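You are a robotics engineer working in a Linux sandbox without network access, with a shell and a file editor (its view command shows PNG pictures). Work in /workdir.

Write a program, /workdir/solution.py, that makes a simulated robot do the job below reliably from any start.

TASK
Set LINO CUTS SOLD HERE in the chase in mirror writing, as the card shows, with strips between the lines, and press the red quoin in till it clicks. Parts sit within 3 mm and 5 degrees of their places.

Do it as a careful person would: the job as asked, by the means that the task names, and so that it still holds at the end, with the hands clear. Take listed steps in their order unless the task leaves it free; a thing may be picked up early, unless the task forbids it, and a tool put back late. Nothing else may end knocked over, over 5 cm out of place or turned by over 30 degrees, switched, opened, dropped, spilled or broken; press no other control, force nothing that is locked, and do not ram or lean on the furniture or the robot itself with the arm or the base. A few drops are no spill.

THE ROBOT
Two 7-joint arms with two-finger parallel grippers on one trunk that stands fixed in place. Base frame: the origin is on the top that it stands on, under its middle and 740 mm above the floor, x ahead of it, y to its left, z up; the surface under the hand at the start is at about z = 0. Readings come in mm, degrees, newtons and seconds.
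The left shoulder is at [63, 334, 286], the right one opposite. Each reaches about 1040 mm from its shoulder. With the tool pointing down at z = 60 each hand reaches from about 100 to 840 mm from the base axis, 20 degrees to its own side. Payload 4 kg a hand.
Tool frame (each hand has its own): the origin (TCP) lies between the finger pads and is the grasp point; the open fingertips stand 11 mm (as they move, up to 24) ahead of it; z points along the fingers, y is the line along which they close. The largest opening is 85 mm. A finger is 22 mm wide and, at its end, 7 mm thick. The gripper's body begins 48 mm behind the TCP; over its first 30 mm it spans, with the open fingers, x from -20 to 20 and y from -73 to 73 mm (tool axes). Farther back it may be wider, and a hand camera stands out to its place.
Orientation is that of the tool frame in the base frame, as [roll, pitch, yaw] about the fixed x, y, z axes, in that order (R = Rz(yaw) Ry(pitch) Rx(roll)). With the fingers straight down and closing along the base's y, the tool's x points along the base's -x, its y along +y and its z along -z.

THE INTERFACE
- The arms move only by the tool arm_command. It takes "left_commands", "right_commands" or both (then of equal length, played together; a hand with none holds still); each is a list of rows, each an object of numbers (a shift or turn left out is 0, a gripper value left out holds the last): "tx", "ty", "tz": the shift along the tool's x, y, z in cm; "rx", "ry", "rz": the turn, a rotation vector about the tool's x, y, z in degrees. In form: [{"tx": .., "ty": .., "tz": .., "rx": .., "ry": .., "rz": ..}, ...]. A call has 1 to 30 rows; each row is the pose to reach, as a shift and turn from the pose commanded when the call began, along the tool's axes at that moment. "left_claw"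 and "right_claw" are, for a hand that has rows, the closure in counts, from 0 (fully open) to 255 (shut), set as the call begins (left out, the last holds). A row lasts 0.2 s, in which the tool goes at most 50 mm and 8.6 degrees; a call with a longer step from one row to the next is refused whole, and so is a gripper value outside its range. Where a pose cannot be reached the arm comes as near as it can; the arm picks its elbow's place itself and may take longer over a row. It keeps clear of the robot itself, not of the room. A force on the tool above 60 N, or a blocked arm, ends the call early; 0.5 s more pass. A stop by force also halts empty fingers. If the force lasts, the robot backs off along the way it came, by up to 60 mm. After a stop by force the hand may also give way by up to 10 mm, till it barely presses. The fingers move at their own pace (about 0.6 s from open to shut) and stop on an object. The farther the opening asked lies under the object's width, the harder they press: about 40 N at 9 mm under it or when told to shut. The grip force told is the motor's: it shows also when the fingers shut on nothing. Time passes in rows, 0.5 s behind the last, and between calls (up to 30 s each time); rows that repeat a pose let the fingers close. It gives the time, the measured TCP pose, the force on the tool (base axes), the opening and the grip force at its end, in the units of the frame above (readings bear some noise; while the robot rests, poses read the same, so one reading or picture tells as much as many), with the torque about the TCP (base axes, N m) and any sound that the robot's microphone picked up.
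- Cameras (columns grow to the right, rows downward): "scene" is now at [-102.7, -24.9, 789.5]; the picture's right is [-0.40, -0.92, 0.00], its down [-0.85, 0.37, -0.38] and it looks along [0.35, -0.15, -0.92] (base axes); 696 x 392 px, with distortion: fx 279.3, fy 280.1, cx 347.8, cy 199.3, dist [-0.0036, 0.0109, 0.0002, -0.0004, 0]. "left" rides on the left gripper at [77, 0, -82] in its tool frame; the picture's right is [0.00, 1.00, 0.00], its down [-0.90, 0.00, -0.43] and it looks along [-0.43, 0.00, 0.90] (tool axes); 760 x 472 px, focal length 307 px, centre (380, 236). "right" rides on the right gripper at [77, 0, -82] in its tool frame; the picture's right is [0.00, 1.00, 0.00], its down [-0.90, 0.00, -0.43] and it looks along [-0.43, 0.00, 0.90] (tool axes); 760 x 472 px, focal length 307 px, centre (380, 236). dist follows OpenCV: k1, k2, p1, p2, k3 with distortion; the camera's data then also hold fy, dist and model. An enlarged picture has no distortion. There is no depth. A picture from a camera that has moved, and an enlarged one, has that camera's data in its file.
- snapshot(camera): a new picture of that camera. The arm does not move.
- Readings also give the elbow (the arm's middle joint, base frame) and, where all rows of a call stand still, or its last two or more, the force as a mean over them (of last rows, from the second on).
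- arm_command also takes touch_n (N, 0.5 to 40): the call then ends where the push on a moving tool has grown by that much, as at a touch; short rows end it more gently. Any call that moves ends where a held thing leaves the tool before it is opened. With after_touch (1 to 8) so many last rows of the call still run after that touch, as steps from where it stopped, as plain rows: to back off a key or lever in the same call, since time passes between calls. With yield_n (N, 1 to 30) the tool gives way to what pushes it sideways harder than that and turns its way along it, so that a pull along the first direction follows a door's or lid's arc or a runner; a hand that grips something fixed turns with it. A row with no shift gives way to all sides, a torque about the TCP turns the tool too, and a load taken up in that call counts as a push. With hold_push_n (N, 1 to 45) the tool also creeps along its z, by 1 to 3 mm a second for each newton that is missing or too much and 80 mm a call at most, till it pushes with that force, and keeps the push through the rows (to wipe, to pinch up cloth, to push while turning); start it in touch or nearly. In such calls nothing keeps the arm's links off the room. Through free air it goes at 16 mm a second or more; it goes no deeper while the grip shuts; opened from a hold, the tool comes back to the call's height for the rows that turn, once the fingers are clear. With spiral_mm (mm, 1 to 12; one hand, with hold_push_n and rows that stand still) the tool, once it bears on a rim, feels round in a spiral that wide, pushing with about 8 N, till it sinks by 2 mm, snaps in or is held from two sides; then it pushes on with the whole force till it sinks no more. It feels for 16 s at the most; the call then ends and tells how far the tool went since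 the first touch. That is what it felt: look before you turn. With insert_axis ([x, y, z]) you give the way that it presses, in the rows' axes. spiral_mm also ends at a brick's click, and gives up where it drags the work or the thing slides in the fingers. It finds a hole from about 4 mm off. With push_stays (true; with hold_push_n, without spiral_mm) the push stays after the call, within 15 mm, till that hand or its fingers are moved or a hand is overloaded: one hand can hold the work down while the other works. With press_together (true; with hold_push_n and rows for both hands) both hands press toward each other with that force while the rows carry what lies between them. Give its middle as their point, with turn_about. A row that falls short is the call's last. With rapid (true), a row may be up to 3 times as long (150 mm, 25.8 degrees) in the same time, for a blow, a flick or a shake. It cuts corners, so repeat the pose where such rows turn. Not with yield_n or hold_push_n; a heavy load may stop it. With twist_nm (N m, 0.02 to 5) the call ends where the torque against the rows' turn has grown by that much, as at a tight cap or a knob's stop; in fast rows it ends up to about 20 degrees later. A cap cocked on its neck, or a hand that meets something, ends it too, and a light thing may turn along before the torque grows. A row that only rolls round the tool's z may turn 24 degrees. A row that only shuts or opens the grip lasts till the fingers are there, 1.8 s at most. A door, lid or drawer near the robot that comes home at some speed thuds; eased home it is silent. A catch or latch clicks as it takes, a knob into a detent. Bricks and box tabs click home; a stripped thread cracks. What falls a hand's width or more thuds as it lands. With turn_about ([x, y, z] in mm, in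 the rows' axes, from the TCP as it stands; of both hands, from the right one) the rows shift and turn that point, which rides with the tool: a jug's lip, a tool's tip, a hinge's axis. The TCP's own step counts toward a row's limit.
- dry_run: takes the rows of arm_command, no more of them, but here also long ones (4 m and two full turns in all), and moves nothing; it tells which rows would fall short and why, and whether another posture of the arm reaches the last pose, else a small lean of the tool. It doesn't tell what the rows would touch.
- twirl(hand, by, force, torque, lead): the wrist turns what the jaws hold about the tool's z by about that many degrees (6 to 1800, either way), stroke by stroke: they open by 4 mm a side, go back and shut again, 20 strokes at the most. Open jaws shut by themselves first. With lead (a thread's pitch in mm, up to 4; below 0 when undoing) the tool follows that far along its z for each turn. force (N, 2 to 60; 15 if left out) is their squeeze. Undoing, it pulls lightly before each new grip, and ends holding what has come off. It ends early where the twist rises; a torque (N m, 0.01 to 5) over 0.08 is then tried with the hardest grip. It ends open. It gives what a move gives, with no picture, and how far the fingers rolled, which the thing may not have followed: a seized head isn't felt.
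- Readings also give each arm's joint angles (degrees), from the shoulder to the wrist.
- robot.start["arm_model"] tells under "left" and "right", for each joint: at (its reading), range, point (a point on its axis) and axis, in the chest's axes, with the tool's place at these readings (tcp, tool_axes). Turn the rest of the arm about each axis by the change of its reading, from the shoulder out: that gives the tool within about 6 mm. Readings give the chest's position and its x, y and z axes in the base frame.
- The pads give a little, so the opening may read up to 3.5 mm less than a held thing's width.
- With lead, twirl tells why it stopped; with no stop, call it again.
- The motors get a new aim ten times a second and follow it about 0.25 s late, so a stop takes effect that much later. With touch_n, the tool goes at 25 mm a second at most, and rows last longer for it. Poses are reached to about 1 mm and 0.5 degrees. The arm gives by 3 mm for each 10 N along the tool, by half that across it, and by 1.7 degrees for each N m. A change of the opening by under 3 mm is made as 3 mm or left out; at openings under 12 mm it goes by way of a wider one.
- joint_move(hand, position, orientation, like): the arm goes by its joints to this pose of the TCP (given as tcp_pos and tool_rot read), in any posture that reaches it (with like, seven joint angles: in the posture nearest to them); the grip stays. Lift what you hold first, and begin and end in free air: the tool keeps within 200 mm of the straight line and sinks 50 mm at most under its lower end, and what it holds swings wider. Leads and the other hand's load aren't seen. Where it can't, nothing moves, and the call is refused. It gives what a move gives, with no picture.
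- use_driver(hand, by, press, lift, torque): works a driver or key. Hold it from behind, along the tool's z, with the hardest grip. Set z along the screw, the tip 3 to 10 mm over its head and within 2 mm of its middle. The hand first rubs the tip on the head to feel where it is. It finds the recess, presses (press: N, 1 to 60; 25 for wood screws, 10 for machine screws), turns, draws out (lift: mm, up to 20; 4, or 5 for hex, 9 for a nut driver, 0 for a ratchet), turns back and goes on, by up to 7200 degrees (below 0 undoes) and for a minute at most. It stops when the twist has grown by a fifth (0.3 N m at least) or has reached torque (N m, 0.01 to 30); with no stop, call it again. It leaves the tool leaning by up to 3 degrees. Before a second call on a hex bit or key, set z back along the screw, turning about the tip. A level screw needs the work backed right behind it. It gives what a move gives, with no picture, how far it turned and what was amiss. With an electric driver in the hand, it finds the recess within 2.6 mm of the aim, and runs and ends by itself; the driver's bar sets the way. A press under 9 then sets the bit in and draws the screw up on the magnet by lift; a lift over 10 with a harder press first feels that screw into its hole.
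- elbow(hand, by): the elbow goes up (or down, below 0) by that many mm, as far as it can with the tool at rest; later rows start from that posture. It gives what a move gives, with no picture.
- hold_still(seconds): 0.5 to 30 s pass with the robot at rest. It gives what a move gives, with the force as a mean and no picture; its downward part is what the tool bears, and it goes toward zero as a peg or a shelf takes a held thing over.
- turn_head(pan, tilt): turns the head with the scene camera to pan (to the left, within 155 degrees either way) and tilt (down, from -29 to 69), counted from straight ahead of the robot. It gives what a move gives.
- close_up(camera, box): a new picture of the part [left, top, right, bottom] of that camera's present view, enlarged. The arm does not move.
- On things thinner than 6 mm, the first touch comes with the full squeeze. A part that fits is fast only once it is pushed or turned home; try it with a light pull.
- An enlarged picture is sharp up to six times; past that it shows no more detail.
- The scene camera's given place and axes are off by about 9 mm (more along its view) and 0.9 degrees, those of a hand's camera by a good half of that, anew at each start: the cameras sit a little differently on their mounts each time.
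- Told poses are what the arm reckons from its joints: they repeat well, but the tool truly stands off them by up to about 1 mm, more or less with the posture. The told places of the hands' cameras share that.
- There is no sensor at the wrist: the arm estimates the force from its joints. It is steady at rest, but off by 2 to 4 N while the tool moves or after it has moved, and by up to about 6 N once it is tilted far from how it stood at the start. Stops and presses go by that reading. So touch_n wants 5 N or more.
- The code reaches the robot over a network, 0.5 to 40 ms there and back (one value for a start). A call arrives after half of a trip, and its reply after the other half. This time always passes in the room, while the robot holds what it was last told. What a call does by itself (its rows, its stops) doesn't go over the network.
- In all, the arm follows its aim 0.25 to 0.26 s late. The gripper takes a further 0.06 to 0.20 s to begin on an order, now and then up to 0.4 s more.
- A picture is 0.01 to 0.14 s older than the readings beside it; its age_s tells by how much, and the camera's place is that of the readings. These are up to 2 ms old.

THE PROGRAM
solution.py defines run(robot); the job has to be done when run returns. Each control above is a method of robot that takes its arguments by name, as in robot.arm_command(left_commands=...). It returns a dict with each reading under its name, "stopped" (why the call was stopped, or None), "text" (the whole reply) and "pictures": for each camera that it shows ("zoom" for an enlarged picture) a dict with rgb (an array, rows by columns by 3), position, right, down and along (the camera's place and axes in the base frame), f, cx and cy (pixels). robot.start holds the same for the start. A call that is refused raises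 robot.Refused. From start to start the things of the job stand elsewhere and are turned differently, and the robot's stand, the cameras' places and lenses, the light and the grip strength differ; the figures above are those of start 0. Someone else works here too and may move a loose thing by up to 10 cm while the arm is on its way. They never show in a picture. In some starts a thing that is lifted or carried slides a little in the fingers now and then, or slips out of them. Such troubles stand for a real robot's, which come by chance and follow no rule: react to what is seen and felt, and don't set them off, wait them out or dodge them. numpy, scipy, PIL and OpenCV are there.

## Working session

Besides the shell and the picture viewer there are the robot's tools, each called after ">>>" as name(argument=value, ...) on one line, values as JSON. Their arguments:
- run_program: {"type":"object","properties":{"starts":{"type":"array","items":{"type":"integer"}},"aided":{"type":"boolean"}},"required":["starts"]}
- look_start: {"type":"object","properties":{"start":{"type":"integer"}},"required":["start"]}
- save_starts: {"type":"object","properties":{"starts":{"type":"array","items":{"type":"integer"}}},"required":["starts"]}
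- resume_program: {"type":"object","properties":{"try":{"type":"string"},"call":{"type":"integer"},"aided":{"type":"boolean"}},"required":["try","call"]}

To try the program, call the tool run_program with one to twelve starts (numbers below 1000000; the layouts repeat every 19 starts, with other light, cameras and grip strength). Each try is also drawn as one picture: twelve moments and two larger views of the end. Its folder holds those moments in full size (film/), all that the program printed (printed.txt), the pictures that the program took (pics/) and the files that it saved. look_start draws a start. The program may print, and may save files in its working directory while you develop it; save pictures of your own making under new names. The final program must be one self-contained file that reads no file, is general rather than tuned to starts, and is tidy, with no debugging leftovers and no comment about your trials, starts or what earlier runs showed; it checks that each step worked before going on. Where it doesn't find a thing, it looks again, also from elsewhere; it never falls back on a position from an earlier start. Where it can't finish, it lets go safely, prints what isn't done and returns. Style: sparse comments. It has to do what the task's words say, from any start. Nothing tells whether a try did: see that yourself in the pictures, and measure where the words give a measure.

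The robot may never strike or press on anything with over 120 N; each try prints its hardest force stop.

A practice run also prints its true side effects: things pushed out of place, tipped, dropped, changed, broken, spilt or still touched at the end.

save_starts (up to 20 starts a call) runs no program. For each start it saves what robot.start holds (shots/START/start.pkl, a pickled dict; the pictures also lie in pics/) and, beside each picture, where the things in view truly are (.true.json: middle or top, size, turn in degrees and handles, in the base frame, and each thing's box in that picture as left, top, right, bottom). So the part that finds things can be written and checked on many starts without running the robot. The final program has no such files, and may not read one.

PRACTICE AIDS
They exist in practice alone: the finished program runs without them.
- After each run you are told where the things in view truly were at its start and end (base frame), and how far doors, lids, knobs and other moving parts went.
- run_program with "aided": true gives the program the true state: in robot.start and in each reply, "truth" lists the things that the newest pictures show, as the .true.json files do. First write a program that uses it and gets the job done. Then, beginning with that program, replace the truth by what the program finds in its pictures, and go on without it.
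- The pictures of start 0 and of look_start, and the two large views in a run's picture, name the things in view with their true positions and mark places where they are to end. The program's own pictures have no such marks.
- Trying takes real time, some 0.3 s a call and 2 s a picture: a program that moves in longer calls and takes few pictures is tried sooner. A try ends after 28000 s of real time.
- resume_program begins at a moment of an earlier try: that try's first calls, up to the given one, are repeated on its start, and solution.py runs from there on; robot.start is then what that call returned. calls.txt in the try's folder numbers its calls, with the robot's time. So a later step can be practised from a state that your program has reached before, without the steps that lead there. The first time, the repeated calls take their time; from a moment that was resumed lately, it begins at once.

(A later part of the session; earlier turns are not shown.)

```bash
cd /workdir; ls; ls dev; wc -l dev/src/*.py; cat dev/src/e_plan.py
```

```text
dev
pics
runs
shots
solution.py
start0
base.py
build.py
carry.py
col.py
debug.py
drops.py
dump.py
ed.py
ends.py
fit0.py
fit1.py
fit2.py
gl.py
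h.py
keen.py
lib.py
m.py
mean.pkl
mock.py
mockall.sh
oldworld
oldworld2
p.py
quit.py
quoins.pkl
res141.py
res227.py
set83.pkl
sl.sh
src
src_015
src_016
src_018
src_019
src_020
src_021
src_022pre
src_027
src_028
src_029
src_030
src_032
src_034
src_035
src_040
src_044
stats.py
t1.py
t10.py
t11.py
t12.py
t13.py
t14.py
t15.py
t16.py
t2.py
t20.py
t21.py
t22.py
t23.py
t24.py
t25.py
t26.py
t27.py
t28.py
t29.py
t3.py
t30.py
t31.py
t32.py
t33.py
t4.py
t40.py
t41.py
t42.py
t43.py
t44.py
t45.py
t46.py
t47.py
t48.py
t5.py
t50.py
t51.py
t52.py
t53.py
t54.py
t55.py
t56.py
t57.py
t58.py
t59.py
t6.py
t60.py
t61.py
t62.py
t63.py
t64.py
t65.py
t66.py
t67.py
t68.py
t7.py
t70.py
t71.sh
t72.py
t73.py
t74.py
t8.py
t80.py
t81.py
t82.py
t83.py
t84.py
t85.py
t86.py
t87.py
t88.py
t89.py
t9.py
t90.py
t91.py
t92.py
v1_debug.py
world0.pkl
world1.pkl
world10.pkl
world11.pkl
world12.pkl
world13.pkl
world14.pkl
world15.pkl
world16.pkl
world17.pkl
world18.pkl
world2.pkl
world3.pkl
world4.pkl
world5.pkl
world6.pkl
world7.pkl
world8.pkl
world9.pkl
   306 dev/src/a_model.py
   482 dev/src/b_vision.py
   163 dev/src/c_room.py
   310 dev/src/d_arm.py
   150 dev/src/e_plan.py
   614 dev/src/f_job.py
  2025 total


# ---------------------------------------------------------------- what goes where, and how it is held

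HOVER, PRESS, MOST_LEAN, NO_WAY = 42.0, 0.7, 62.0, 1000


class Slot:
    """A part's place in the chase, with all before it pushed up to the head and the right side."""

    def __init__(self, kind, x, y, ends_line=False):
        self.kind, self.x, self.y, self.ends_line = kind, x, y, ends_line
        self.pose, self.setback = frame(x, y, BED), 19.0 if kind == "strip" else 0.0

    def way_in(self):
        """Poses of the part in the chase: it comes down with room to spare and slides up to its neighbours."""
        x, y = self.x, self.y - self.setback
        if self.kind in WIDTH and not self.ends_line:
            return [frame(x - 3, y - 3, 30), frame(x - 3, y - 3, BED + 1), frame(x + PRESS, y + PRESS, BED + 1),
                    frame(x, y, BED)]
        if self.kind in WIDTH:
            level = RIM + 2.5
            return [frame(x - 3, y - 2.5, 30), frame(x - 3, y - 2.5, level), frame(x + PRESS, y - 2.5, level),
                    frame(x + PRESS / 2, y - 2.5, BED + 1), frame(x + PRESS / 2, y + PRESS, BED + 1), frame(x, y, BED)]
        if self.kind == "quoin":
            level = RIM + 2.5
            return [frame(x, y - 3, 32), frame(x, y - 3, level), frame(x, y + 1 + PRESS, level), frame(x, y, level),
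                    frame(x, y, BED + 4)]
        return [frame(x - 2.5, y, 32), frame(x - 2.5, y, RIM + 4), frame(x - 2.5, y, RIM, pitch=4.5),
                frame(x + PRESS / 2, y, RIM, pitch=4.5), frame(x + PRESS / 2, y, RIM - 5), frame(x, y, BED)]


def layout():
    slots, y = [], INNER[1]
    for line in LINES:
        if slots:
            slots.append(Slot("strip", INNER[0] - 50, y - 8))
            y -= 16
        x = INNER[0]
        for index, letter in enumerate(line, 1):
            slots.append(Slot(letter, x - WIDTH[letter] / 2, y - 15, index == len(line)))
            x -= WIDTH[letter]
        y -= 30
    return slots + [Slot("quoin", 0, (y - INNER[1]) / 2)]


class Grip:
    """A way to hold a part: the tool's pose in the part's frame, the width held and the opening before."""

    def __init__(self, part, tips, width, spare, cost):
        self.part, self.width, self.opening, self.cost = part, width, width + 2 * spare, cost
        self.pose = tips @ DOWN @ frame(z=-fingertip(width))

    def tools(self, pose):
        return [frame(z=height) @ pose @ self.pose for height in (0, HOVER / 2, HOVER)]


def setting_grips(part, lean):
    """Grips that keep the fingers above the rim and off the letter beside."""
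    kind, grips = part.kind, []
    flips = (0, 180) if kind in SYMMETRIC else (0,)
    for flip, yaw, pitch, spare in product(flips, (0, 180), {lean, -lean}, (12, 8, 5)):
        slope = np.sin(np.radians(pitch))
        if kind in WIDTH:
            x, z, width = min(0, WIDTH[kind] / 2 - 13.5 - 8 * max(slope, 0)), RIM - BED + 1 + 11 * abs(slope), 30
        else:
            x, z, width = (0, 4 + 5 * abs(slope), 16) if kind == "strip" else (0, KNOB[2] - 7, KNOB[1])
        tips = frame(yaw=flip) @ frame(x, 0, z, pitch=pitch) @ frame(yaw=yaw)
        grips.append((flip, Grip(part, tips, width, spare, 12 - spare)))
    return grips


def fetching_grips(part):
    """Any grip that will do to shift an upright part, leaning if need be."""
    kind, grips = part.kind, []
    length, depth, height = KNOB if kind == "quoin" else SIZE[kind]
    sides = [(0, depth), (180, depth)] + [(90, length), (270, length)] * (kind in WIDTH)
    skews = (0, -14, 14) if kind in WIDTH else (0,)
    shifts = (0, -25, 25) if kind == "strip" else (0,) if part.stands_on_table() else (0, -7, 7)
    pitches, rolls = range(-60, 61, 10), (0, -10, 10)
    for (yaw, width), skew, x, pitch, roll, spare in product(sides, skews, shifts, pitches, rolls, (12, 7)):
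        low = 11 * abs(np.sin(np.radians(pitch))) + (width / 2 + spare + 7) * abs(np.sin(np.radians(roll)))
        z = max(height - (11 if part.stands_on_table() else 6), low + 2)
        cost = abs(pitch) + 3 * abs(roll) + 2 * abs(skew) + abs(x) / 2 + 2 * (12 - spare)
        if z < height - 4:
            grips.append(Grip(part, frame(x, 0, z, yaw + skew, pitch, roll), width, spare, cost))
    return grips


def turning_grips(part, keen):
    """Grips on a tipped part, from above or leaning far enough to turn it over; if keen, awkward ones too."""
    kind, grips = part.kind, []
    length, _, height = part.solids()[-1]
    middle = frame(z=height / 2)
    body = frame(z=9) if kind == "quoin" else middle
    axes = [(body, SIZE[kind][1]), (middle @ frame(yaw=90), length), (middle @ frame(roll=90), height)]
    if keen and kind not in WIDTH:
        axes += [(frame(x, 0, SIZE[kind][2] / 2, roll=90), SIZE[kind][2]) for x in (-38, 38)]
    backs, rolls = dict(quoin=(0,), strip=(3,)).get(kind, (0, 4)), (0, -12, 12) if keen else (0,)
    for (axis, width), pitch, roll, flip, back in product(axes, range(-180, 180, 15), rolls, (0, 180), backs):
        tips = axis @ frame(pitch=pitch, roll=roll) @ frame(z=back, yaw=flip)
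        if kind == "quoin" and width == length:
            if abs(pitch) > 90:
                continue
            tips = frame(z=11 * abs(tips[2, 0])) @ tips
        placed = part.pose @ tips
        if width < 60 and abs(placed[2, 1]) < 0.5 and slant(placed) < MOST_LEAN:
            cost = slant(placed) / 2 + 40 * placed[2, 0] + 3 * back + 3 * abs(roll)
            grips += [Grip(part, tips, width, spare, cost + 2 * (12 - spare)) for spare in (12, 7)]
    return grips


def dragging_tools(part):
    """Poses of the tool, upright ones first, that have the shut fingertips on top of a part."""
    top = frame(*part.middle()[:2], max(apply(part.pose, corners(size))[:, 2].max() for size in part.solids()))
    turns = [(0, 0)] + list(product((15, 30, 45), range(0, 360, 45)))
    return np.array([top @ frame(yaw=bearing, pitch=lean) @ frame(z=fingertip(0), yaw=yaw) @ DOWN
                     for (lean, bearing), yaw in product(turns, range(0, 360, 30))])


def landings(grip):
    """The stances in which this grip can lay its part down, no more tipped than it is now."""
    part, options = grip.part, stances(grip.part.kind)
    for kind, turns, lift, roll in (("strip", 1, 7, 40), ("quoin", 2, -2, 130)):
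        # Too long to be held by its ends, it is tilted until it rolls over when let go.
        if part.kind == kind and part.turns_needed() == turns:
            options.append(frame(z=lift) @ stance(kind, roll=roll))
    return [Part(part.kind, option) for option in options
            if slant(option @ grip.pose @ DOWN) < MOST_LEAN and slant(option) < slant(part.pose) + 45]


def settled(kind, pose):
    """The part once it has been let go at this pose and has rolled onto its nearest side."""
    if slant(pose) < 45:
        return Part(kind, frame(*pose[:2, 3], 0, yaw_of(pose)))
    return Part(kind, pose @ frame(roll=90 * round(slant(pose) / 90) - slant(pose)), sure=False)


def strain(arm, grips, poses, beside, opening=None):
    """How hard it is to be at these parts' poses with these grips; infinite where the arm cannot."""
    result = np.zeros(len(grips))
    openings = np.array([grip.opening if opening is None else grip.width + opening for grip in grips])
    for value in np.unique(openings):
        chosen = np.flatnonzero(openings == value)
        tools = np.array([grips[index].tools(poses[index]) for index in chosen])
        gaps = arm.room_at(tools.reshape(-1, 4, 4), hand_shape(value), beside)
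        reach, room = np.reshape(gaps, (2, len(chosen), -1)).min(2)
        costs = 25 * ramp(-reach, -60, 0) + 10 * ramp(-room, -3, 0)
        result[chosen] = np.where(np.minimum(reach, room) > 0, costs, np.inf)
    return result
```

```bash
cd /workdir; cat dev/src/c_room.py; cat dev/t92.py
```

```text
# ---------------------------------------------------------------- reach and room

SHOULDER = dict(left=np.array([60, 330, 285.8]), right=np.array([60, -330, 285.8]))
UPPER, FORE, WRIST = 420.8, 314.4, 309.5
LIMITS, LAST_LIMIT = 8, 6
# The room that is left to the wall and the boards, before and after the cameras are calibrated.
FIRST_DOUBT, DOUBT = 35.0, 14.0
CAMERA, GAZE = np.array([77.0, 0, -82]), np.array([-0.31, 0, 0.95])


def state_of(pose):
    """Place, yaw and lean of a tool pose: the numbers in which ways are planned."""
    lean = unit(np.cross([0, 0, -1], pose[:3, 2])) * np.degrees(np.arccos(np.clip(-pose[2, 2], -1, 1)))
    return np.r_[pose[:3, 3], yaw_of(twist(np.r_[0, 0, 0, -lean]) @ pose @ DOWN), lean[:2]]


def poses_of(states):
    poses = np.tile(np.eye(4), (len(states), 1, 1))
    lean = Rotation.from_rotvec(states[:, [4, 5, 3]] * [1, 1, 0], degrees=True)
    poses[:, :3, :3] = (lean * Rotation.from_rotvec(states[:, 3:4] * [0, 0, 1], degrees=True)).as_matrix()
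    poses[:, :3, 3] = states[:, :3]
    return poses @ DOWN


def between(start, end, step, turn=7.5):
    """Tool poses from one state to another, gentle at both ends."""
    change = end - start
    count = max(np.linalg.norm(change[:3]) / step, (abs(change[3]) + np.linalg.norm(change[4:])) / turn)
    ticks = np.arange(int(np.ceil(count + 1)))
    shares = np.cumsum(np.minimum(1, np.minimum(ticks + 1, ticks[::-1] + 1) / 2))
    return poses_of(start + change * (shares / shares[-1])[:, None])


def posture(side, poses):
    """With the elbow up: the elbow's places, the arm's bearings, the last joint, and how far each limit is."""
    reach = poses[:, :3, 3] - WRIST * poses[:, :3, 2] - SHOULDER[side]
    length = np.linalg.norm(reach, axis=1)
    bearing = np.arctan2(reach[:, 1], reach[:, 0])
    lift = np.arccos(reach[:, 2] / length) - np.arccos(
        np.clip((UPPER ** 2 + length ** 2 - FORE ** 2) / (2 * UPPER * length), -1, 1))
    bend = np.arccos(np.clip((length ** 2 - UPPER ** 2 - FORE ** 2) / (2 * UPPER * FORE), -1, 1))
    elbow = SHOULDER[side] + UPPER * Rotation.from_euler("ZY", np.c_[bearing, lift]).apply([0, 0, 1])
    forearm = Rotation.from_euler("ZY", np.c_[bearing, lift + bend]).as_matrix()
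    wrist = forearm.transpose(0, 2, 1) @ poses[:, :3, :3] * [-1, -1, 1]
    roll, pitch = np.degrees([np.arctan2(wrist[:, 1, 2], wrist[:, 0, 2]), np.arccos(wrist[:, 2, 2].clip(-1, 1))])
    last, bearing = np.degrees([np.arctan2(wrist[:, 2, 1], -wrist[:, 2, 0]), bearing])
    angles = np.c_[pitch - 10, 110 - pitch, 110 - abs(roll), 165 - abs(last), 150 - abs(bearing)]
    return elbow, bearing, last, np.c_[length - 251, 727 - length, np.hypot(*reach.T[:2]) - 200, 3 * angles]


def hand_shape(gap):
    """The hand as balls in the tool's frame: rows of x, y, z and radius."""
    half, tip = gap / 2, fingertip(gap)
    finger = [(x, half + y, tip - z, 0) for x in (-11, 0, 11) for y, z in ((0, 0), (7, 0), (14, 13), (14, 25))]
    one_side = np.array(finger + [(0, half + 12, tip - 42, 17), (0, 30 + half / 2, -48, 24), (85, 42, -95, 24)])
    middle = [(85, 0, -95, 24), (50, 0, -125, 35), (0, 0, -68, 32)] + [(0, 0, -z, 47) for z in range(115, 320, 48)]
    return np.vstack([one_side, one_side * [1, -1, 1, 1], middle])


def arm_shape(side, poses, elbows, hand):
    """Middles and radii of the balls that make up the arm at each pose."""
    wrists = poses[:, :3, 3] - WRIST * poses[:, :3, 2]
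    links = [elbows + share * (wrists - elbows) for share in (0, 0.25, 0.5, 0.75)]
    links += [elbows + share * (SHOULDER[side] - elbows) for share in (0.2, 0.4, 0.6)]
    middles = hand[:, :3] @ poses[:, :3, :3].transpose(0, 2, 1) + poses[:, None, :3, 3]
    return np.concatenate([middles, np.stack(links, axis=1)], axis=1), np.r_[hand[:, 3], [58] * len(links)]


class Room:
    """What is known of the things on and around the table."""

    def __init__(self):
        self.chase = self.wall = self.outline = None
        self.boards, self.loose, self.done, self.doubt, self.locked = {}, [], [], FIRST_DOUBT, False

    def listen(self, reply):
        """A snap tells that the quoin has gone home, a pop that it has come loose again."""
        for sound in re.findall("snap|click|pop", str(reply.get("heard"))):
            self.locked = sound != "pop"

    def set_parts(self):
        return [Part(slot.kind, self.chase @ slot.pose) for slot in self.done]

    def parts(self):
        return self.loose + self.set_parts()

    def strays(self):
        return [part for part in self.loose if on_chase(self.chase, [part.middle(), *part.outline()], -3).any()]

    def lies_level(self, part):
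        """Whether a part stands upright, on the table or wholly on the chase's bed."""
        outline = apply(np.linalg.inv(self.chase), part.outline())[:, :2]
        in_chase = part.pose[2, 3] < BED + 1 and (abs(outline) < np.add(INNER, 1.5)).all()
        return part.stands_on_table() or in_chase and slant(part.pose) < 1

    def on_table(self, point, margin):
        return cv2.pointPolygonTest(self.outline, (float(point[0]), float(point[1])), True) > margin

    def off_wall(self, point):
        return -relative(self.wall, frame(*point))[1, 3]

    def floors(self, point):
        """Heights on which a part may lie at this point."""
        return (0, BED, RIM) if on_chase(self.chase, point, 25) else (0,)

    def filled_to(self):
        return min([slot.y - SIZE[slot.kind][1] / 2 for slot in self.done], default=INNER[1])

    def ways_out(self, part):
        """Shifts by which a part can slide freely on the table, those toward open room and the chase first."""
        found, obstacles = [], self.boxes(part)
        for yaw in range(0, 360, 15):
            shift = apply(frame(yaw=yaw), (60, 0, 0))
            track = part.outline() + np.linspace(0, shift, 7)[:, None]
            gaps = np.min([box_distance(apply(inverse, track), *bounds) for inverse, *bounds, _ in obstacles], (0, 2))
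            if gaps.min() > min(gaps[0], 8) - 1 and self.on_table(part.middle() + shift, 30):
                found.append((apart(frame(*shift) @ part.pose, self.chase) / 2 - min(gaps[-1], 60), shift))
        return [shift for _, shift in sorted(found, key=lambda way: way[0])]

    def screens(self):
        return board_boxes(self.boards, 2) + [solid for part in self.set_parts() for solid in part.boxes(1.5)]

    def shunned(self):
        """The air over the chase and over the set type, where nothing should fall."""
        shapes = [(self.chase, np.multiply(size, 2)) for size in (OUTER, HANDLE)]
        shapes += [(part.pose, SIZE[part.kind]) for part in self.set_parts()]
        return [box(pose, *corners((*size[:2], 2000))[[0, -1]], 25) for pose, size in shapes]

    def boxes(self, beside=None):
        """Obstacles, leaving out the part or the chase that the hand is to work at."""
        margin = np.clip(self.doubt + 1, 2, 15)
        found = [box(frame(), (-120, -40, 0), (50, 40, 900), margin)]
        found += [box(frame(*place[:2]), (-42, -42, 0), (42, 42, 330), margin + 3) for place in SHOULDER.values()]
        # Higher up the wall gets more room, as the elbow's way is not known closely; then comes the shelf.
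        found += [box(self.wall, (-3000, -depth, height), (3000, 1000, 3000), 12)
                  for depth, height in ((self.doubt, -1000), (65, 480), (SHELF_DEPTH, SHELF_HEIGHT))]
        found += board_boxes(self.boards, self.doubt)
        if "card" not in self.boards:
            # As long as the card has not been seen, all the place beside the sheet is kept for it.
            leaning = self.boards["sheet"] @ frame(roll=-LEAN)
            found += [box(leaning, (200, -50, 0), (520, 130, BOARDS["card"][1]), self.doubt)]
        if beside is self.chase:
            parts = [part for part in self.loose if part not in self.strays()]
        else:
            parts = [part for part in self.parts() if part is not beside]
            found += [box(self.chase, (-OUTER[0], -OUTER[1], 0), (*OUTER, BED), 1.5),
                      box(self.chase, (-HANDLE[0], OUTER[1], 0), (*HANDLE, RIM), 2.5)]
            for pose in (self.chase, self.chase @ frame(yaw=180)):
                found += [box(pose, (INNER[0], -OUTER[1], 0), (*OUTER, RIM), 2),
                          box(pose, (-OUTER[0], INNER[1], 0), (*OUTER, RIM), 2)]
        return found + [solid for part in parts for solid in part.boxes(2.5)]


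def clearances(side, poses, hand, obstacles):
    """For each pose, how far it keeps from each limit of the arm and each obstacle; below 0 is too near."""
    poses = np.asarray(poses)
    elbows, _, _, limits = posture(side, poses)
    middles, radii = arm_shape(side, poses, elbows, hand)
    gaps = [(box_distance(apply(inverse, middles), low, high) - radii).min(1) - margin
            for inverse, low, high, margin in obstacles]
    return np.c_[limits, np.array(gaps).T, (middles[..., 2] - 1.2 * radii).min(1) - 1]
exec(open('/workdir/dev/mock.py').read().split('def mock(')[0])
exec(open('/workdir/dev/h.py').read().split('\n',1)[1])
c=ctx('044_start315'); rob=Fake(start(11)); rob.start=dict(rob.start,**rob.reply()); job=Job(rob); room=job.room
room.boards,room.wall,room.chase=c['B'],c['wall'],c['chase']; room.doubt=14.
for a in job.arms: a.calibrated=True; a.get_clear(); a.at_rest=a.bulk()
for a in job.arms: a.park()
if __name__=='__main__':
  slot=job.slots[-1]; part=Part('quoin',frame())
  for arm in job.arms:
    for lean in (0,6,12,18,24,30):
        for flip,g in setting_grips(part,lean):
            if flip or g.cost: continue
            T=np.array(g.tools(room.chase@slot.pose)); G=clearances(arm.side,T,hand_shape(18),arm.obstacles(room.chase)).min(0)
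            print(arm.side,state_of(T[0]).round(),{i:round(G[i]) for i in np.flatnonzero(G<3).tolist()})
```

```bash
cd /workdir; cat dev/src/f_job.py | sed -n 1,330p
```

```text
# ---------------------------------------------------------------- the job

class Job:
    def __init__(self, robot):
        self.robot, self.room = robot, Room()
        self.left, self.right = self.arms = [Arm(robot, side, self.room) for side in ("left", "right")]
        self.left.other, self.right.other = self.right, self.left
        self.scene, self.active = Camera(robot, "scene", self.room), self.left
        self.slots, self.unclear, self.vain, self.failed, self.restarts = layout(), [], [], [], 0

    # -- finding things

    def see_board(self, camera, view, name):
        pose, score = find_board(view, name)
        if name == "card" and 0.2 < score < 0.75:
            pose, score = find_board(camera.enlarge(apply(pose, (0, 60, 100)), view.grain(pose[:3, 3]) / 1.2), name)
        if score > dict(card=0.45, sheet=0.58)[name]:
            self.room.boards[name] = pose

    def map_room(self):
        room, view = self.room, self.scene.look()
        for name in BOARDS:
            self.see_board(self.scene, view, name)
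        if room.boards:
            room.wall, room.outline = find_wall(view, room.boards), table_outline(view)
        return view

    def get_bearings(self):
        room = self.room
        for pan, tilt in ((0, 62), (-30, 55), (30, 55), (0, 45)):
            self.robot.turn_head(pan=pan, tilt=tilt)
            view = self.map_room()
            room.chase = find_chase(view) if room.chase is None else room.chase
            if room.chase is not None and "sheet" in room.boards:
                break
        else:
            raise Trouble("the chase and the instruction sheet were not both found")
        for arm in self.arms:
            arm.get_clear()
            arm.at_rest = arm.bulk()
        for arm in self.arms:
            arm.park()
        self.map_room()
        self.calibrate_cameras()
        self.find_card()

    def calibrate_cameras(self):
        """Finds how the cameras truly sit, with the chase as the gauge; it must not move meanwhile."""
        room = self.room
        self.find_chase_again()
        before = find_chase(self.scene.enlarge(room.chase[:3, 3], 1.6), room.chase)
        for arm in self.arms:
            arm.calibrated = room.off_wall(SHOULDER[arm.side]) > 250 and self.calibrate_hand(arm)
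        if not any(arm.calibrated for arm in self.arms):
            raise Trouble("neither hand's camera gets a steady view of the chase")
        self.clear_hands()
        view = self.scene.enlarge(room.chase[:3, 3], 1.6)
        after = find_chase(view, room.chase)
        if after is not None:
            if before is not None and apart(before, after) > 6:
                raise Trouble("the chase was moved while it was measured")
            self.scene.fix = calibrate([view], [after], room.chase)[0]
            self.map_room()

    def find_card(self):
        sheet = self.room.boards["sheet"]
        for arm, x in product(self.arms[::-1], (330, 220)):
            if "card" not in self.room.boards:
                self.use(arm)
                if arm.face(apply(sheet, (x, -20, 60)), 420, yaw_of(sheet) + 90):
                    self.see_board(arm.camera, arm.camera.look(), "card")

    def calibrate_hand(self, arm):
        """Corrects a hand's camera from views of the empty chase from all sides; whether they agree."""
        self.use(arm)
        offset = self.room.chase[:3, 3] - SHOULDER[arm.side]
        outward, views, seen = np.degrees(np.arctan2(offset[1], offset[0])), [], []
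        for turn, distance in ((50, 260), (120, 190), (180, 310), (240, 190), (310, 240)):
            if arm.face(self.room.chase[:3, 3], distance, outward + turn):
                view = arm.camera.look()
                chase = find_chase(view, self.room.chase)
                if chase is not None:
                    views.append(view), seen.append(chase)
                    self.room.chase = chase
        if len(views) < 3:
            return False
        fix, chase, misfit = calibrate(views, seen)
        if misfit < 0.6:
            arm.camera.fix, self.room.chase = fix, chase
        return misfit < 0.6

    def find_chase_again(self):
        self.clear_hands()
        chase = find_chase(self.scene.look(), None, self.room.filled_to())
        self.room.chase = self.room.chase if chase is None else chase

    def plausible(self, point):
        """Whether a point is on the table, within an arm's length, and not one that was surveyed in vain."""
        return (self.room.on_table(point, 8)
                and any(np.linalg.norm(point - shoulder) < 1090 for shoulder in SHOULDER.values())
                and all(np.linalg.norm(point - other) > 30 for other in self.vain))

    def accounted(self, name, point):
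        """Whether a spot of colour belongs to a known part; a strip's fringe may pass for wood."""
        return any(part.distance(point) < (11 if colour_of(part.kind) == name else 5 if part.stands_on_table() else -99)
                   for part in self.room.loose)

    def refresh(self, view):
        """Finds anew the known parts that a view shows from near by; those that it found."""
        room = self.room
        room.loose = [part for part in room.loose if view.from_above(part.middle(), 2, 2.5)["table"].mean() < 0.6]
        near = [part for part in room.loose if view.grain(part.middle()) < 1.1 and view.shows(part.middle())[0]]
        return [part for part in near if part.sure and find_again(view, part)]

    def identify_stray(self, view, name, point):
        """The missing part that lies at a spot, tipped over or on the chase; or None."""
        room, kinds = self.room, tuple(kind for kind in self.missing() if colour_of(kind) == name)
        if not 0 < len(kinds) < 3:
            return None
        quoin = Part("quoin", room.chase @ self.slots[-1].pose)
        if name == "quoin" and quoin.distance(point) < 11:
            return quoin if len(self.remaining()) == 1 and sits_at(view, name, quoin.pose) else None
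        part = identify(view, kinds, point, BED) if on_chase(room.chase, point) else None
        if part:
            return Part(part.kind, part.pose, room.lies_level(part))
        _, share, pose, kind = lyings([view], kinds, point, room.floors(point))[0]
        return Part(kind, pose, sure=False) if share > 0.4 else None

    def survey(self, part):
        """Makes sure how a tipped or stray part lies, with views from above and from three sides."""
        point, views = part.middle(), []
        arm = self.face(point, 190)
        if arm:
            views, yaw = [arm.camera.look()], state_of(arm.aim)[3]
            views += [arm.camera.look() for turn in (0, 120, 240) if arm.face(point, 190, yaw + turn, 33)]
        self.room.loose.remove(part)
        kinds = [kind for kind in self.missing() if colour_of(kind) == colour_of(part.kind)]
        found = views and kinds and locate(views, kinds, point)
        if found:
            self.room.loose.append(found)
        else:
            self.vain.append(point)

    def look_around(self, camera):
        """Brings the list of loose parts up to date with all that a camera shows."""
        room, view = self.room, camera.look()
        self.refresh(view)
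        closes, doubtful = [], []
        for name, point in spots(view, (room.outline.min(0), room.outline.max(0)), room.chase):
            wanted = self.plausible(point) and (name != "quoin" or name in self.missing())
            if not wanted or view.grain(point) > (2 if camera.arm else 5.5) or self.accounted(name, point):
                continue
            ring = point + (35 if name == "wood" else 70) * np.array([(1, 0, 0), (-1, 0, 0), (0, 1, 0), (0, -1, 0)])
            close = next((close for close in closes if close.shows(ring).all()), None)
            if close is None:
                close = camera.enlarge(point, view.grain(point) / 0.7)
                closes.append(close)
            part = None if on_chase(room.chase, point) else identify(close, kinds_of(name), point)
            if part and not on_chase(room.chase, part.outline(), -2).any():
                room.loose = [other for other in room.loose if apart(other.pose, part.pose) > 14] + [part]
            doubtful.append((name, point, close))
        self.unclear = []
        for name, point, close in doubtful:
            if not self.accounted(name, point):
                part = self.identify_stray(close, name, point)
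                room.loose += [part] if part else []
                self.unclear += [] if part else [point]

    def balance(self):
        """For each kind, how many more parts are needed than are known."""
        counts = Counter(slot.kind for slot in self.remaining())
        counts.subtract(part.kind for part in self.room.loose)
        return counts

    def missing(self):
        return list(+self.balance())

    def surplus(self):
        """The loose parts of which there seem to be too many, so that one may have been misread."""
        return [part for part in self.room.loose if self.balance()[part.kind] < 0]

    def face(self, point, distance):
        """The arm that has brought its camera over a point, or None."""
        for arm in sorted(self.arms, key=lambda arm: abs(np.linalg.norm(point - SHOULDER[arm.side]) - 500)
                          + 400 * (not arm.calibrated) + 80 * (arm is not self.active)):
            self.use(arm)
            if arm.face(point, distance):
                return arm
        return None

    def hiding_places(self):
        """Places on the table that the scene camera does not see, those near the chase first."""
        bare, points = table_map(self.scene.look())
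        hidden = points[::8, ::8][cv2.blur(bare.astype(np.float32), (9, 9))[::8, ::8] < 0.3]
        hidden = [point for point in hidden if self.plausible(point) and self.room.off_wall(point) > 150]
        return sorted(hidden, key=lambda point: np.linalg.norm(point - self.room.chase[:3, 3]))

    def search(self):
        """Looks for the missing parts, first with the scene camera and then with the hands."""
        self.clear_hands()
        self.look_around(self.scene)
        places, visited = self.unclear + self.hiding_places() if self.missing() else [], []
        while self.missing():
            left = [point for point in [part.middle() for part in self.surplus()] + places
                    if all(np.linalg.norm(point - other) > 110 for other in visited)]
            if not left:
                return self.start_over(f"no {self.missing()[0]} was found")
            visited.append(left[0])
            arm = self.face(left[0], 260)
            if arm:
                doubted = [part for part in self.surplus() if part.distance(left[0]) < 110]
                self.room.loose = [part for part in self.room.loose if part not in doubted]
                self.look_around(arm.camera)

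    def start_over(self, reason):
        """Forgets all that is known of the loose parts, unless that has not helped before."""
        self.restarts += 1
        if self.restarts > 2:
            raise Lost(reason)
        self.room.loose, self.vain, self.room.doubt = [], [], DOUBT

    # -- handling parts

    def use(self, arm):
        arm.other.park()
        self.active = arm

    def clear_hands(self):
        self.active.park()
        self.active.other.park()

    def slot_plans(self, part, slot):
        """(cost, arm, grip, flip) for each way to hold a part in its slot, leaning only if the slot needs it."""
        for lean in (0, 6, 12, 18):
            flips, grips = zip(*setting_grips(part, lean))
            goals, plans = [self.room.chase @ frame(slot.x, slot.y - slot.setback, BED, flip) for flip in flips], []
            for arm in (arm for arm in self.arms if arm.calibrated):
                costs = strain(arm, grips, goals, self.room.chase, 6) + 12 * (arm is not self.active)
                plans += [(cost + grip.cost + self.penalty(arm, grip, goal), arm, grip, flip)
                          for cost, grip, flip, goal in zip(costs, grips, flips, goals) if np.isfinite(cost)]
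            if plans:
                return plans
        raise Lost(f"no hand reaches the place of the {slot.kind}")

    def setting_plans(self, part, slot):
        """Those of the slot's plans with which the part can be taken from where it lies."""
        plans, ready = [], part.sure and self.room.lies_level(part)
        for arm, group in groupby(self.slot_plans(part, slot) if ready else [], lambda plan: plan[1]):
            costs, _, grips, flips = zip(*group)
            costs += strain(arm, grips, [part.pose] * len(grips), part)
            plans += [(cost + self.penalty(arm, grip, part.pose), arm, grip, flip)
                      for cost, grip, flip in zip(costs, grips, flips) if np.isfinite(cost)]
        return plans

    def fetching_plans(self, part, turns):
        """(cost, arm, grip, stance) for each way to take a part and lay it down so that it needs so many more turns."""
        keen, plans = self.room.doubt < DOUBT, []
        grips = turning_grips(part, keen) if part.turns_needed() else fetching_grips(part)
        for arm in self.arms:
            for cost, grip in zip(strain(arm, grips, [part.pose] * len(grips), part), grips):
                if np.isfinite(cost):
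                    cost += grip.cost + self.penalty(arm, grip, part.pose) + 150 * (not arm.calibrated)
                    plans += [(cost + slant(lying.pose @ grip.pose @ DOWN) / 2, arm, grip, lying.pose)
                              for lying in landings(grip) if lying.turns_needed() == turns]
        return plans

    def penalty(self, arm, grip, pose):
        """Ways to hold a part at a pose that are like those that have failed there are tried last."""
        tool = pose @ grip.pose
        return sum(60 for side, failed in self.failed if side == arm.side and apart(failed, tool) < 15
                   and np.linalg.norm(untwist(relative(failed, tool))[3:]) < 15)

    def free_places(self, kind):
        """Bare places on the table with room for such a part, those near the chase first."""
        bare, points = table_map(self.scene.look())
        room, needed = cv2.distanceTransform(bare, cv2.DIST_L2, 5)[::5, ::5] * 5, 50 if kind in WIDTH else 75
        places = [point for point in points[::5, ::5][room > needed]
                  if all(part.distance(point) > needed for part in self.room.loose)]
        return sorted(places, key=lambda point: np.linalg.norm(point - self.room.chase[:3, 3]))[:200:2]

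    def prospects(self, part):
        """How hard it is to take the next step with a part that lies so."""
        slot = next((slot for slot in self.remaining() if slot.kind == part.kind), None)
        if part.turns_needed():
            plans = self.fetching_plans(part, part.turns_needed() - 1)
        else:
            plans = self.setting_plans(part, slot) if slot else [[0]]
        return min((plan[0] for plan in plans), default=np.inf)

    def resting_places(self, arm, grip, lying, places):
        """(cost, pose) for some poses on the table to which this grip can bring its part."""
        poses = [frame(*place, yaw) @ lying for place in places for yaw in range(0, 360, 30)]
        costs = strain(arm, [grip] * len(poses), poses, grip.part) + np.arange(len(poses)) // 12
        found = []
        for index in [index for index in np.argsort(costs) if np.isfinite(costs[index])][:120:2]:
            onward = min(self.prospects(settled(grip.part.kind, poses[index])), NO_WAY)
            found.append((costs[index] + onward, poses[index]))
            if sum(cost < NO_WAY for cost, _ in found) > 7:
                break
        return found

    def fetch(self, parts):
        """Stands one of the parts up, or shifts it to where an arm can go on with it; whether there is a way."""
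        self.clear_hands()
        places = self.free_places(parts[0].kind)
        for turns in range(3):
            plans = [plan for part in parts for plan in self.fetching_plans(part, turns)]
            for _, arm, grip, lying in sorted(plans, key=lambda plan: plan[0])[:12]:
                found = [(cost, pose) for cost, pose in self.resting_places(arm, grip, lying, places) if cost < NO_WAY]
                if found:
                    if self.approach(arm, grip):
                        self.pick(arm, grip)
                        self.put_down(arm, found)
                    return True
        return False

    def drag(self, part):
        """Draws a part out of a tight place with the shut fingertips on its top; whether there is a way."""
        tools, up = dragging_tools(part), frame(z=HOVER)
        arms = sorted(self.arms, key=lambda arm: np.linalg.norm(part.middle() - SHOULDER[arm.side]))
        for shift, arm in product(self.room.ways_out(part), arms):
            stops = up, frame(), frame(*shift / 2), frame(*shift), up @ frame(*shift)
            gaps = np.min([arm.room_at(stop @ tools, hand_shape(0), part) for stop in stops], (0, 1))
            if gaps.max() > 0:
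                tool = tools[np.minimum(gaps, 12).argmax()]
                self.use(arm)
                arm.grip(0)
                arm.travel(up @ tool)
```

```bash
cd /workdir; cat dev/src/f_job.py | sed -n 330,620p
```

```text
                arm.travel(up @ tool)
                self.room.loose.remove(part)
                if arm.follow(arm.line([frame(z=-4) @ tool], 2), touch_n=6):
                    pressed = frame(z=-2) @ arm.aim
                    arm.follow(arm.line([pressed, frame(*shift) @ pressed], 3), touch_n=25)
                arm.rise()
                return True
        return False

    def bring_near(self, parts):
        """Fetches one of the parts; if all are hemmed in, shifts a neighbour, goes nearer to the boards or drags it."""
        room = self.room
        for part in parts:
            if not part.sure:
                return self.survey(part)
        if self.fetch(parts):
            return
        neighbours = [other for other in room.loose if other.sure and other not in parts
                      and any(apart(other.pose, part.pose) < 90 for part in parts)]
        if any(self.fetch([other]) for other in neighbours):
            return
        if room.doubt < 1 and any(self.drag(part) for part in parts if not on_chase(room.chase, part.middle())):
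            room.doubt = DOUBT
            return
        room.doubt -= 4.5
        if room.doubt < -5:
            self.start_over(f"no hand can get at the {parts[0].kind}")

    def approach(self, arm, grip):
        """Brings the open hand over a part and looks; whether the grip can be made as planned."""
        part, planned = grip.part, grip.part.pose
        self.use(arm)
        self.failed.append((arm.side, planned @ grip.pose))
        arm.travel(grip.tools(planned)[-1], grip.opening)
        view = arm.camera.look()
        found = part in self.refresh(view)
        hidden = part in self.room.loose and part.stands_on_table() and not view.unscreened(part.outline()).all()
        if not found and not hidden:
            self.room.loose = [other for other in self.room.loose if other is not part]
            self.look_around(arm.camera)
            return False
        self.failed.pop()
        shift, turn = np.linalg.norm(untwist(relative(planned, part.pose)).reshape(2, 3), axis=1)
        if shift > 20 or turn > 10:
            return False
        return min(gap.min() for gap in arm.room_at(grip.tools(part.pose), hand_shape(grip.opening), part)) > -1

    def pick(self, arm, grip):
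        part = grip.part
        low, _, high = grip.tools(part.pose)
        self.failed.append((arm.side, low))
        self.room.loose.remove(part)
        arm.follow(arm.line([frame(z=-HOVER / 3) @ high], 12))
        stopped = arm.follow(arm.line([low], 4.5), touch_n=8)
        if stopped:
            raise Trouble(f"the fingers met something on their way down to the {part.kind}")
        arm.grip(max(grip.width - 12, 0))
        if not -5 < arm.gap - grip.width < 8:
            arm.let_go(grip.opening - arm.gap)
            raise Trouble(f"the fingers did not close squarely on the {part.kind}")
        arm.held, arm.seen = Part(part.kind, relative(arm.tool, part.pose)), None
        self.failed.pop()

    def put_down(self, arm, places):
        held = arm.held
        arm.rise(HOVER)
        goals = [frame(z=HOVER) @ pose @ np.linalg.inv(held.pose) for _, pose in places]
        if not places or not arm.travel_to_best(goals, [cost for cost, _ in places]):
            raise Trouble(f"there is no way to put the {held.kind} down")
        low = frame(z=-HOVER) @ arm.aim
        arm.follow(arm.line([frame(z=12) @ low], 10))
        arm.follow(arm.line([low], 2), touch_n=6)
        reached = min((pose for _, pose in places), key=lambda pose: abs(pose - low @ held.pose).sum())
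        self.room.loose.append(settled(held.kind, reached))
        arm.let_go(12)
        if abs(arm.aim[2, 1]) > 0.5:
            # One finger is under the part and would lift it again.
            arm.follow(arm.line([arm.aim @ frame(z=-14)], 3))
        arm.rise()

    def see_chase(self, view, slot):
        """Finds the chase anew, most truly at the slot."""
        edges = chase_edges(self.room.filled_to())
        rough, _ = view.fit(edges, self.room.chase, (6, 3))
        chase, share = view.fit(edges, rough, (2, 1.2), (5, 5, 0.3, 0.3, 0.3, 3))
        ends, _, _, visible = view.edge_points(edges[edges[:, 3] != 0], chase, 1.2)
        if share < 0.42 or len(ends) < 0.6 * visible.sum():
            raise Trouble("the chase is not where it was")
        self.room.chase = frame(*apply(chase, (slot.x, slot.y, RIM))[:2], 0, yaw_of(chase)) @ frame(-slot.x, -slot.y)
        return self.room.chase

    def place(self, arm, slot, flip):
        def tool(pose):
            return self.room.chase @ pose @ frame(yaw=flip) @ np.linalg.inv(arm.held.pose)

        arm.see_held()
        arm.rise(HOVER)
        arm.travel(tool(frame(slot.x - 3, slot.y - slot.setback - 3, HOVER)))
        self.failed.append((arm.side, arm.aim))
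        self.see_chase(arm.camera.look(), slot)
        arm.see_held()
        first, *tools = [tool(pose) for pose in slot.way_in()]
        arm.follow(arm.line([first], 8))
        for force in (12, 18, 24):
            stopped = arm.follow(arm.line(tools, 2.5), touch_n=force)
            now, goal = (apply(pose, arm.held.pose[:3, 3]) for pose in (arm.tool, tools[-1]))
            if now[2] < BED + 2.3 or slot.kind != "strip" and (not stopped or now[2] < BED + 5):
                self.failed.pop()
                arm.let_go(8)
                return arm.rise(HOVER)
            if now[2] > RIM - 1.2:
                break
            # It has entered but rubs, and the hand has given way; or a strip's free end has caught on the rim.
            shift = now - goal + 2 * (slot.kind == "strip") * self.room.chase[:3, 0]
            tools = [frame(*shift) @ tools[-1], frame(*shift[:2]) @ tools[-1]]
        raise Trouble(f"the {slot.kind} met something on its way in")

    def push_strip(self, arm, slot, setback):
        """Slides the strip up to the line with the thin ends of the shut fingers, and draws them well back."""
        def tips(back, z=BED + 7):
            return arm.tips_at(apply(self.room.chase, (0, slot.y - 15 - back, z)))

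        arm.follow(arm.line([tips(setback + 7, 34)], 6), 0)
        stopped = arm.follow(arm.line([tips(setback + 7), tips(6)], 4), touch_n=10)
        if not stopped:
            arm.follow(arm.line([tips(-2)], 1), touch_n=8)
        away = frame(*-9 * self.room.chase[:3, 1]) @ arm.aim
        arm.follow(arm.line([away], 4) + [away] + arm.line([frame(z=HOVER) @ away], 10, away), touch_n=25)

    def press_quoin(self, arm, slot):
        """Presses on the quoin's knob with the shut fingers, harder each time, until it clicks and stays in."""
        top = arm.tips_at(apply(self.room.chase @ slot.pose, (0, 0, KNOB[2])))
        for _ in range(3):
            arm.follow(arm.line([frame(z=16) @ top], 6) + [frame(z=16) @ top] * 3, 0)
            arm.follow(arm.line([top], 1.5), touch_n=6)
            for force in (18, 27, 36, 45, 45):
                arm.follow([arm.aim] * 12, hold_push_n=force, insert_axis=(-arm.aim[2, :3]).tolist())
                if self.room.locked:
                    break
            # The arm has given under the push, which is eased off slowly.
            arm.follow(arm.line([frame(z=force / 2 + 3) @ arm.aim], force / 30))
            arm.rise()
            if self.room.locked:
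                return
        raise Trouble("the quoin does not click in")

    def misplaced(self, arm, slots):
        """The slots whose part is not seen in place, neither from here nor from two other sides."""
        for turn in (None, 60, -120):
            middle = apply(self.room.chase, np.mean([slot.pose[:3, 3] for slot in slots], axis=0))
            if turn is None or arm.face(middle, 210, state_of(arm.aim)[3] + turn):
                view = arm.camera.look()
                slots = [slot for slot in slots if not sits_at(view, slot.kind, self.see_chase(view, slot) @ slot.pose)]
            if not slots:
                break
        return slots

    def finish(self, arm, slot, setback):
        """Pushes a strip or the quoin home, and checks that the part sits in its place."""
        if slot.kind == "quoin":
            self.press_quoin(arm, slot)
        for _ in range(3 if slot.kind == "strip" else 1):
            over = arm.aim
            if slot.kind == "strip":
                self.push_strip(arm, slot, setback)
            if not self.misplaced(arm, [slot]):
                return self.room.done.append(slot)
            arm.travel(frame(z=15) @ over)
        raise Trouble(f"the {slot.kind} does not sit in its place")

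    def lies_ready(self, part, slot):
        """Whether a part lies in its place, or in the chase so that it only has to be pushed home."""
        place = relative(self.room.chase @ slot.pose, part.pose)
        (x, y, z), turn = place[:3, 3], abs(yaw_of(place))
        turn = min(turn, 180 - turn) if slot.kind in SYMMETRIC else turn
        leeway, most_turn = (2.5, 4.5) if slot.kind in WIDTH else (4.5, 11)
        behind = slot.y + INNER[1] - 32 if slot.kind == "strip" else leeway
        return (part.kind == slot.kind and max(turn, slant(place)) < most_turn
                and abs(x) < leeway and -behind < y < leeway and z < leeway + 1.5)

    def finish_in_place(self, part, slot):
        room = self.room
        _, arm, grip, flip = min(self.slot_plans(part, slot), key=lambda plan: plan[0])
        setback = max(slot.y - relative(room.chase, part.pose)[1, 3], 0)
        self.use(arm)
        arm.travel(room.chase @ frame(slot.x, slot.y - setback, HOVER, flip) @ grip.pose)
        self.see_chase(arm.camera.look(), slot)
        room.loose.remove(part)
        self.finish(arm, slot, setback)

    def advance(self, slot):
        """Sets the slot's part, or else takes a step toward it."""
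        if self.missing():
            return self.search()
        parts = self.room.strays()[:1] or [part for part in self.room.loose if part.kind == slot.kind]
        plans = [plan for part in parts if part.kind == slot.kind for plan in self.setting_plans(part, slot)]
        if self.lies_ready(parts[0], slot) and not (plans and slot.kind in WIDTH):
            return self.finish_in_place(parts[0], slot)
        if not plans:
            return self.bring_near(parts)
        _, arm, grip, flip = min(plans, key=lambda plan: plan[0])
        if self.approach(arm, grip):
            self.pick(arm, grip)
            self.place(arm, slot, flip)
            self.finish(arm, slot, slot.setback)

    def empty_hand(self):
        arm = self.active
        if arm.held:
            arm.rise(HOVER)
            now = Part(arm.held.kind, arm.tool @ arm.held.pose)
            grip = Grip(now, frame(), arm.width, 7, 0)
            grip.pose, places = np.linalg.inv(arm.held.pose), self.free_places(now.kind)
            options = [self.resting_places(arm, grip, lying.pose, places) for lying in landings(grip)]
            self.put_down(arm, sum(options, []))
        arm.rise()

    def take_stock(self):
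        """After a mishap: empties the hand, and finds the chase, what is set in it and the loose parts anew."""
        room = self.room
        self.empty_hand()
        self.find_chase_again()
        self.look_around(self.scene)
        arm = self.face(room.chase[:3, 3], 240)
        if arm and arm.calibrated:
            latest = [slot for slot in room.done if slot.y < room.filled_to() + 20]
            wrong = self.misplaced(arm, latest) if latest else []
            room.done = [slot for slot in room.done if slot not in wrong]
            room.loose = [part for part in room.loose if part not in room.strays()]
            self.look_around(arm.camera)

    def inspect(self):
        """Looks the locked forme over and takes the hands away."""
        room = self.room
        arm = self.face(room.chase[:3, 3], 240) or self.active
        wrong = self.misplaced(arm, [slot for slot in self.slots if slot.kind != "strip"])
        self.clear_hands()
        if not room.locked:
            room.done.remove(self.slots[-1])
            raise Trouble("the quoin has come loose")
        if wrong:
            room.done = [slot for slot in room.done if slot not in wrong]
            raise Lost("not every part is in its place")

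    def remaining(self):
        return [slot for slot in self.slots if slot not in self.room.done]

    def work(self):
        tries, ready, shaken = Counter(), False, False
        while True:
            slot = next(iter(self.remaining()), None)
            tries[slot] += 1 if ready else 6
            if tries[slot] > 30:
                raise Lost("too many tries have failed")
            try:
                if not ready:
                    self.get_bearings()
                    tries.clear()
                elif shaken:
                    self.take_stock()
                elif slot:
                    self.room.doubt = DOUBT if tries[slot] == 1 else self.room.doubt
                    self.advance(slot)
                else:
                    return self.inspect()
                ready, shaken = True, False
            except (Trouble, self.robot.Refused) as trouble:
                print(f"Trying again: {trouble}.")
                shaken = True

    def give_up(self):
        for step in (self.empty_hand, self.active.lay_down, self.clear_hands):
            with suppress(Trouble, Lost, self.robot.Refused):
                if self.room.wall is not None and self.room.chase is not None:
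                    step()


def run(robot):
    job = Job(robot)
    try:
        job.work()
        print("Done: the lines are set and the quoin has clicked in.")
    except Lost as reason:
        job.give_up()
        print(f"Not done: {reason}. Not in place: {', '.join(slot.kind for slot in job.remaining()) or 'nothing'}.")
```

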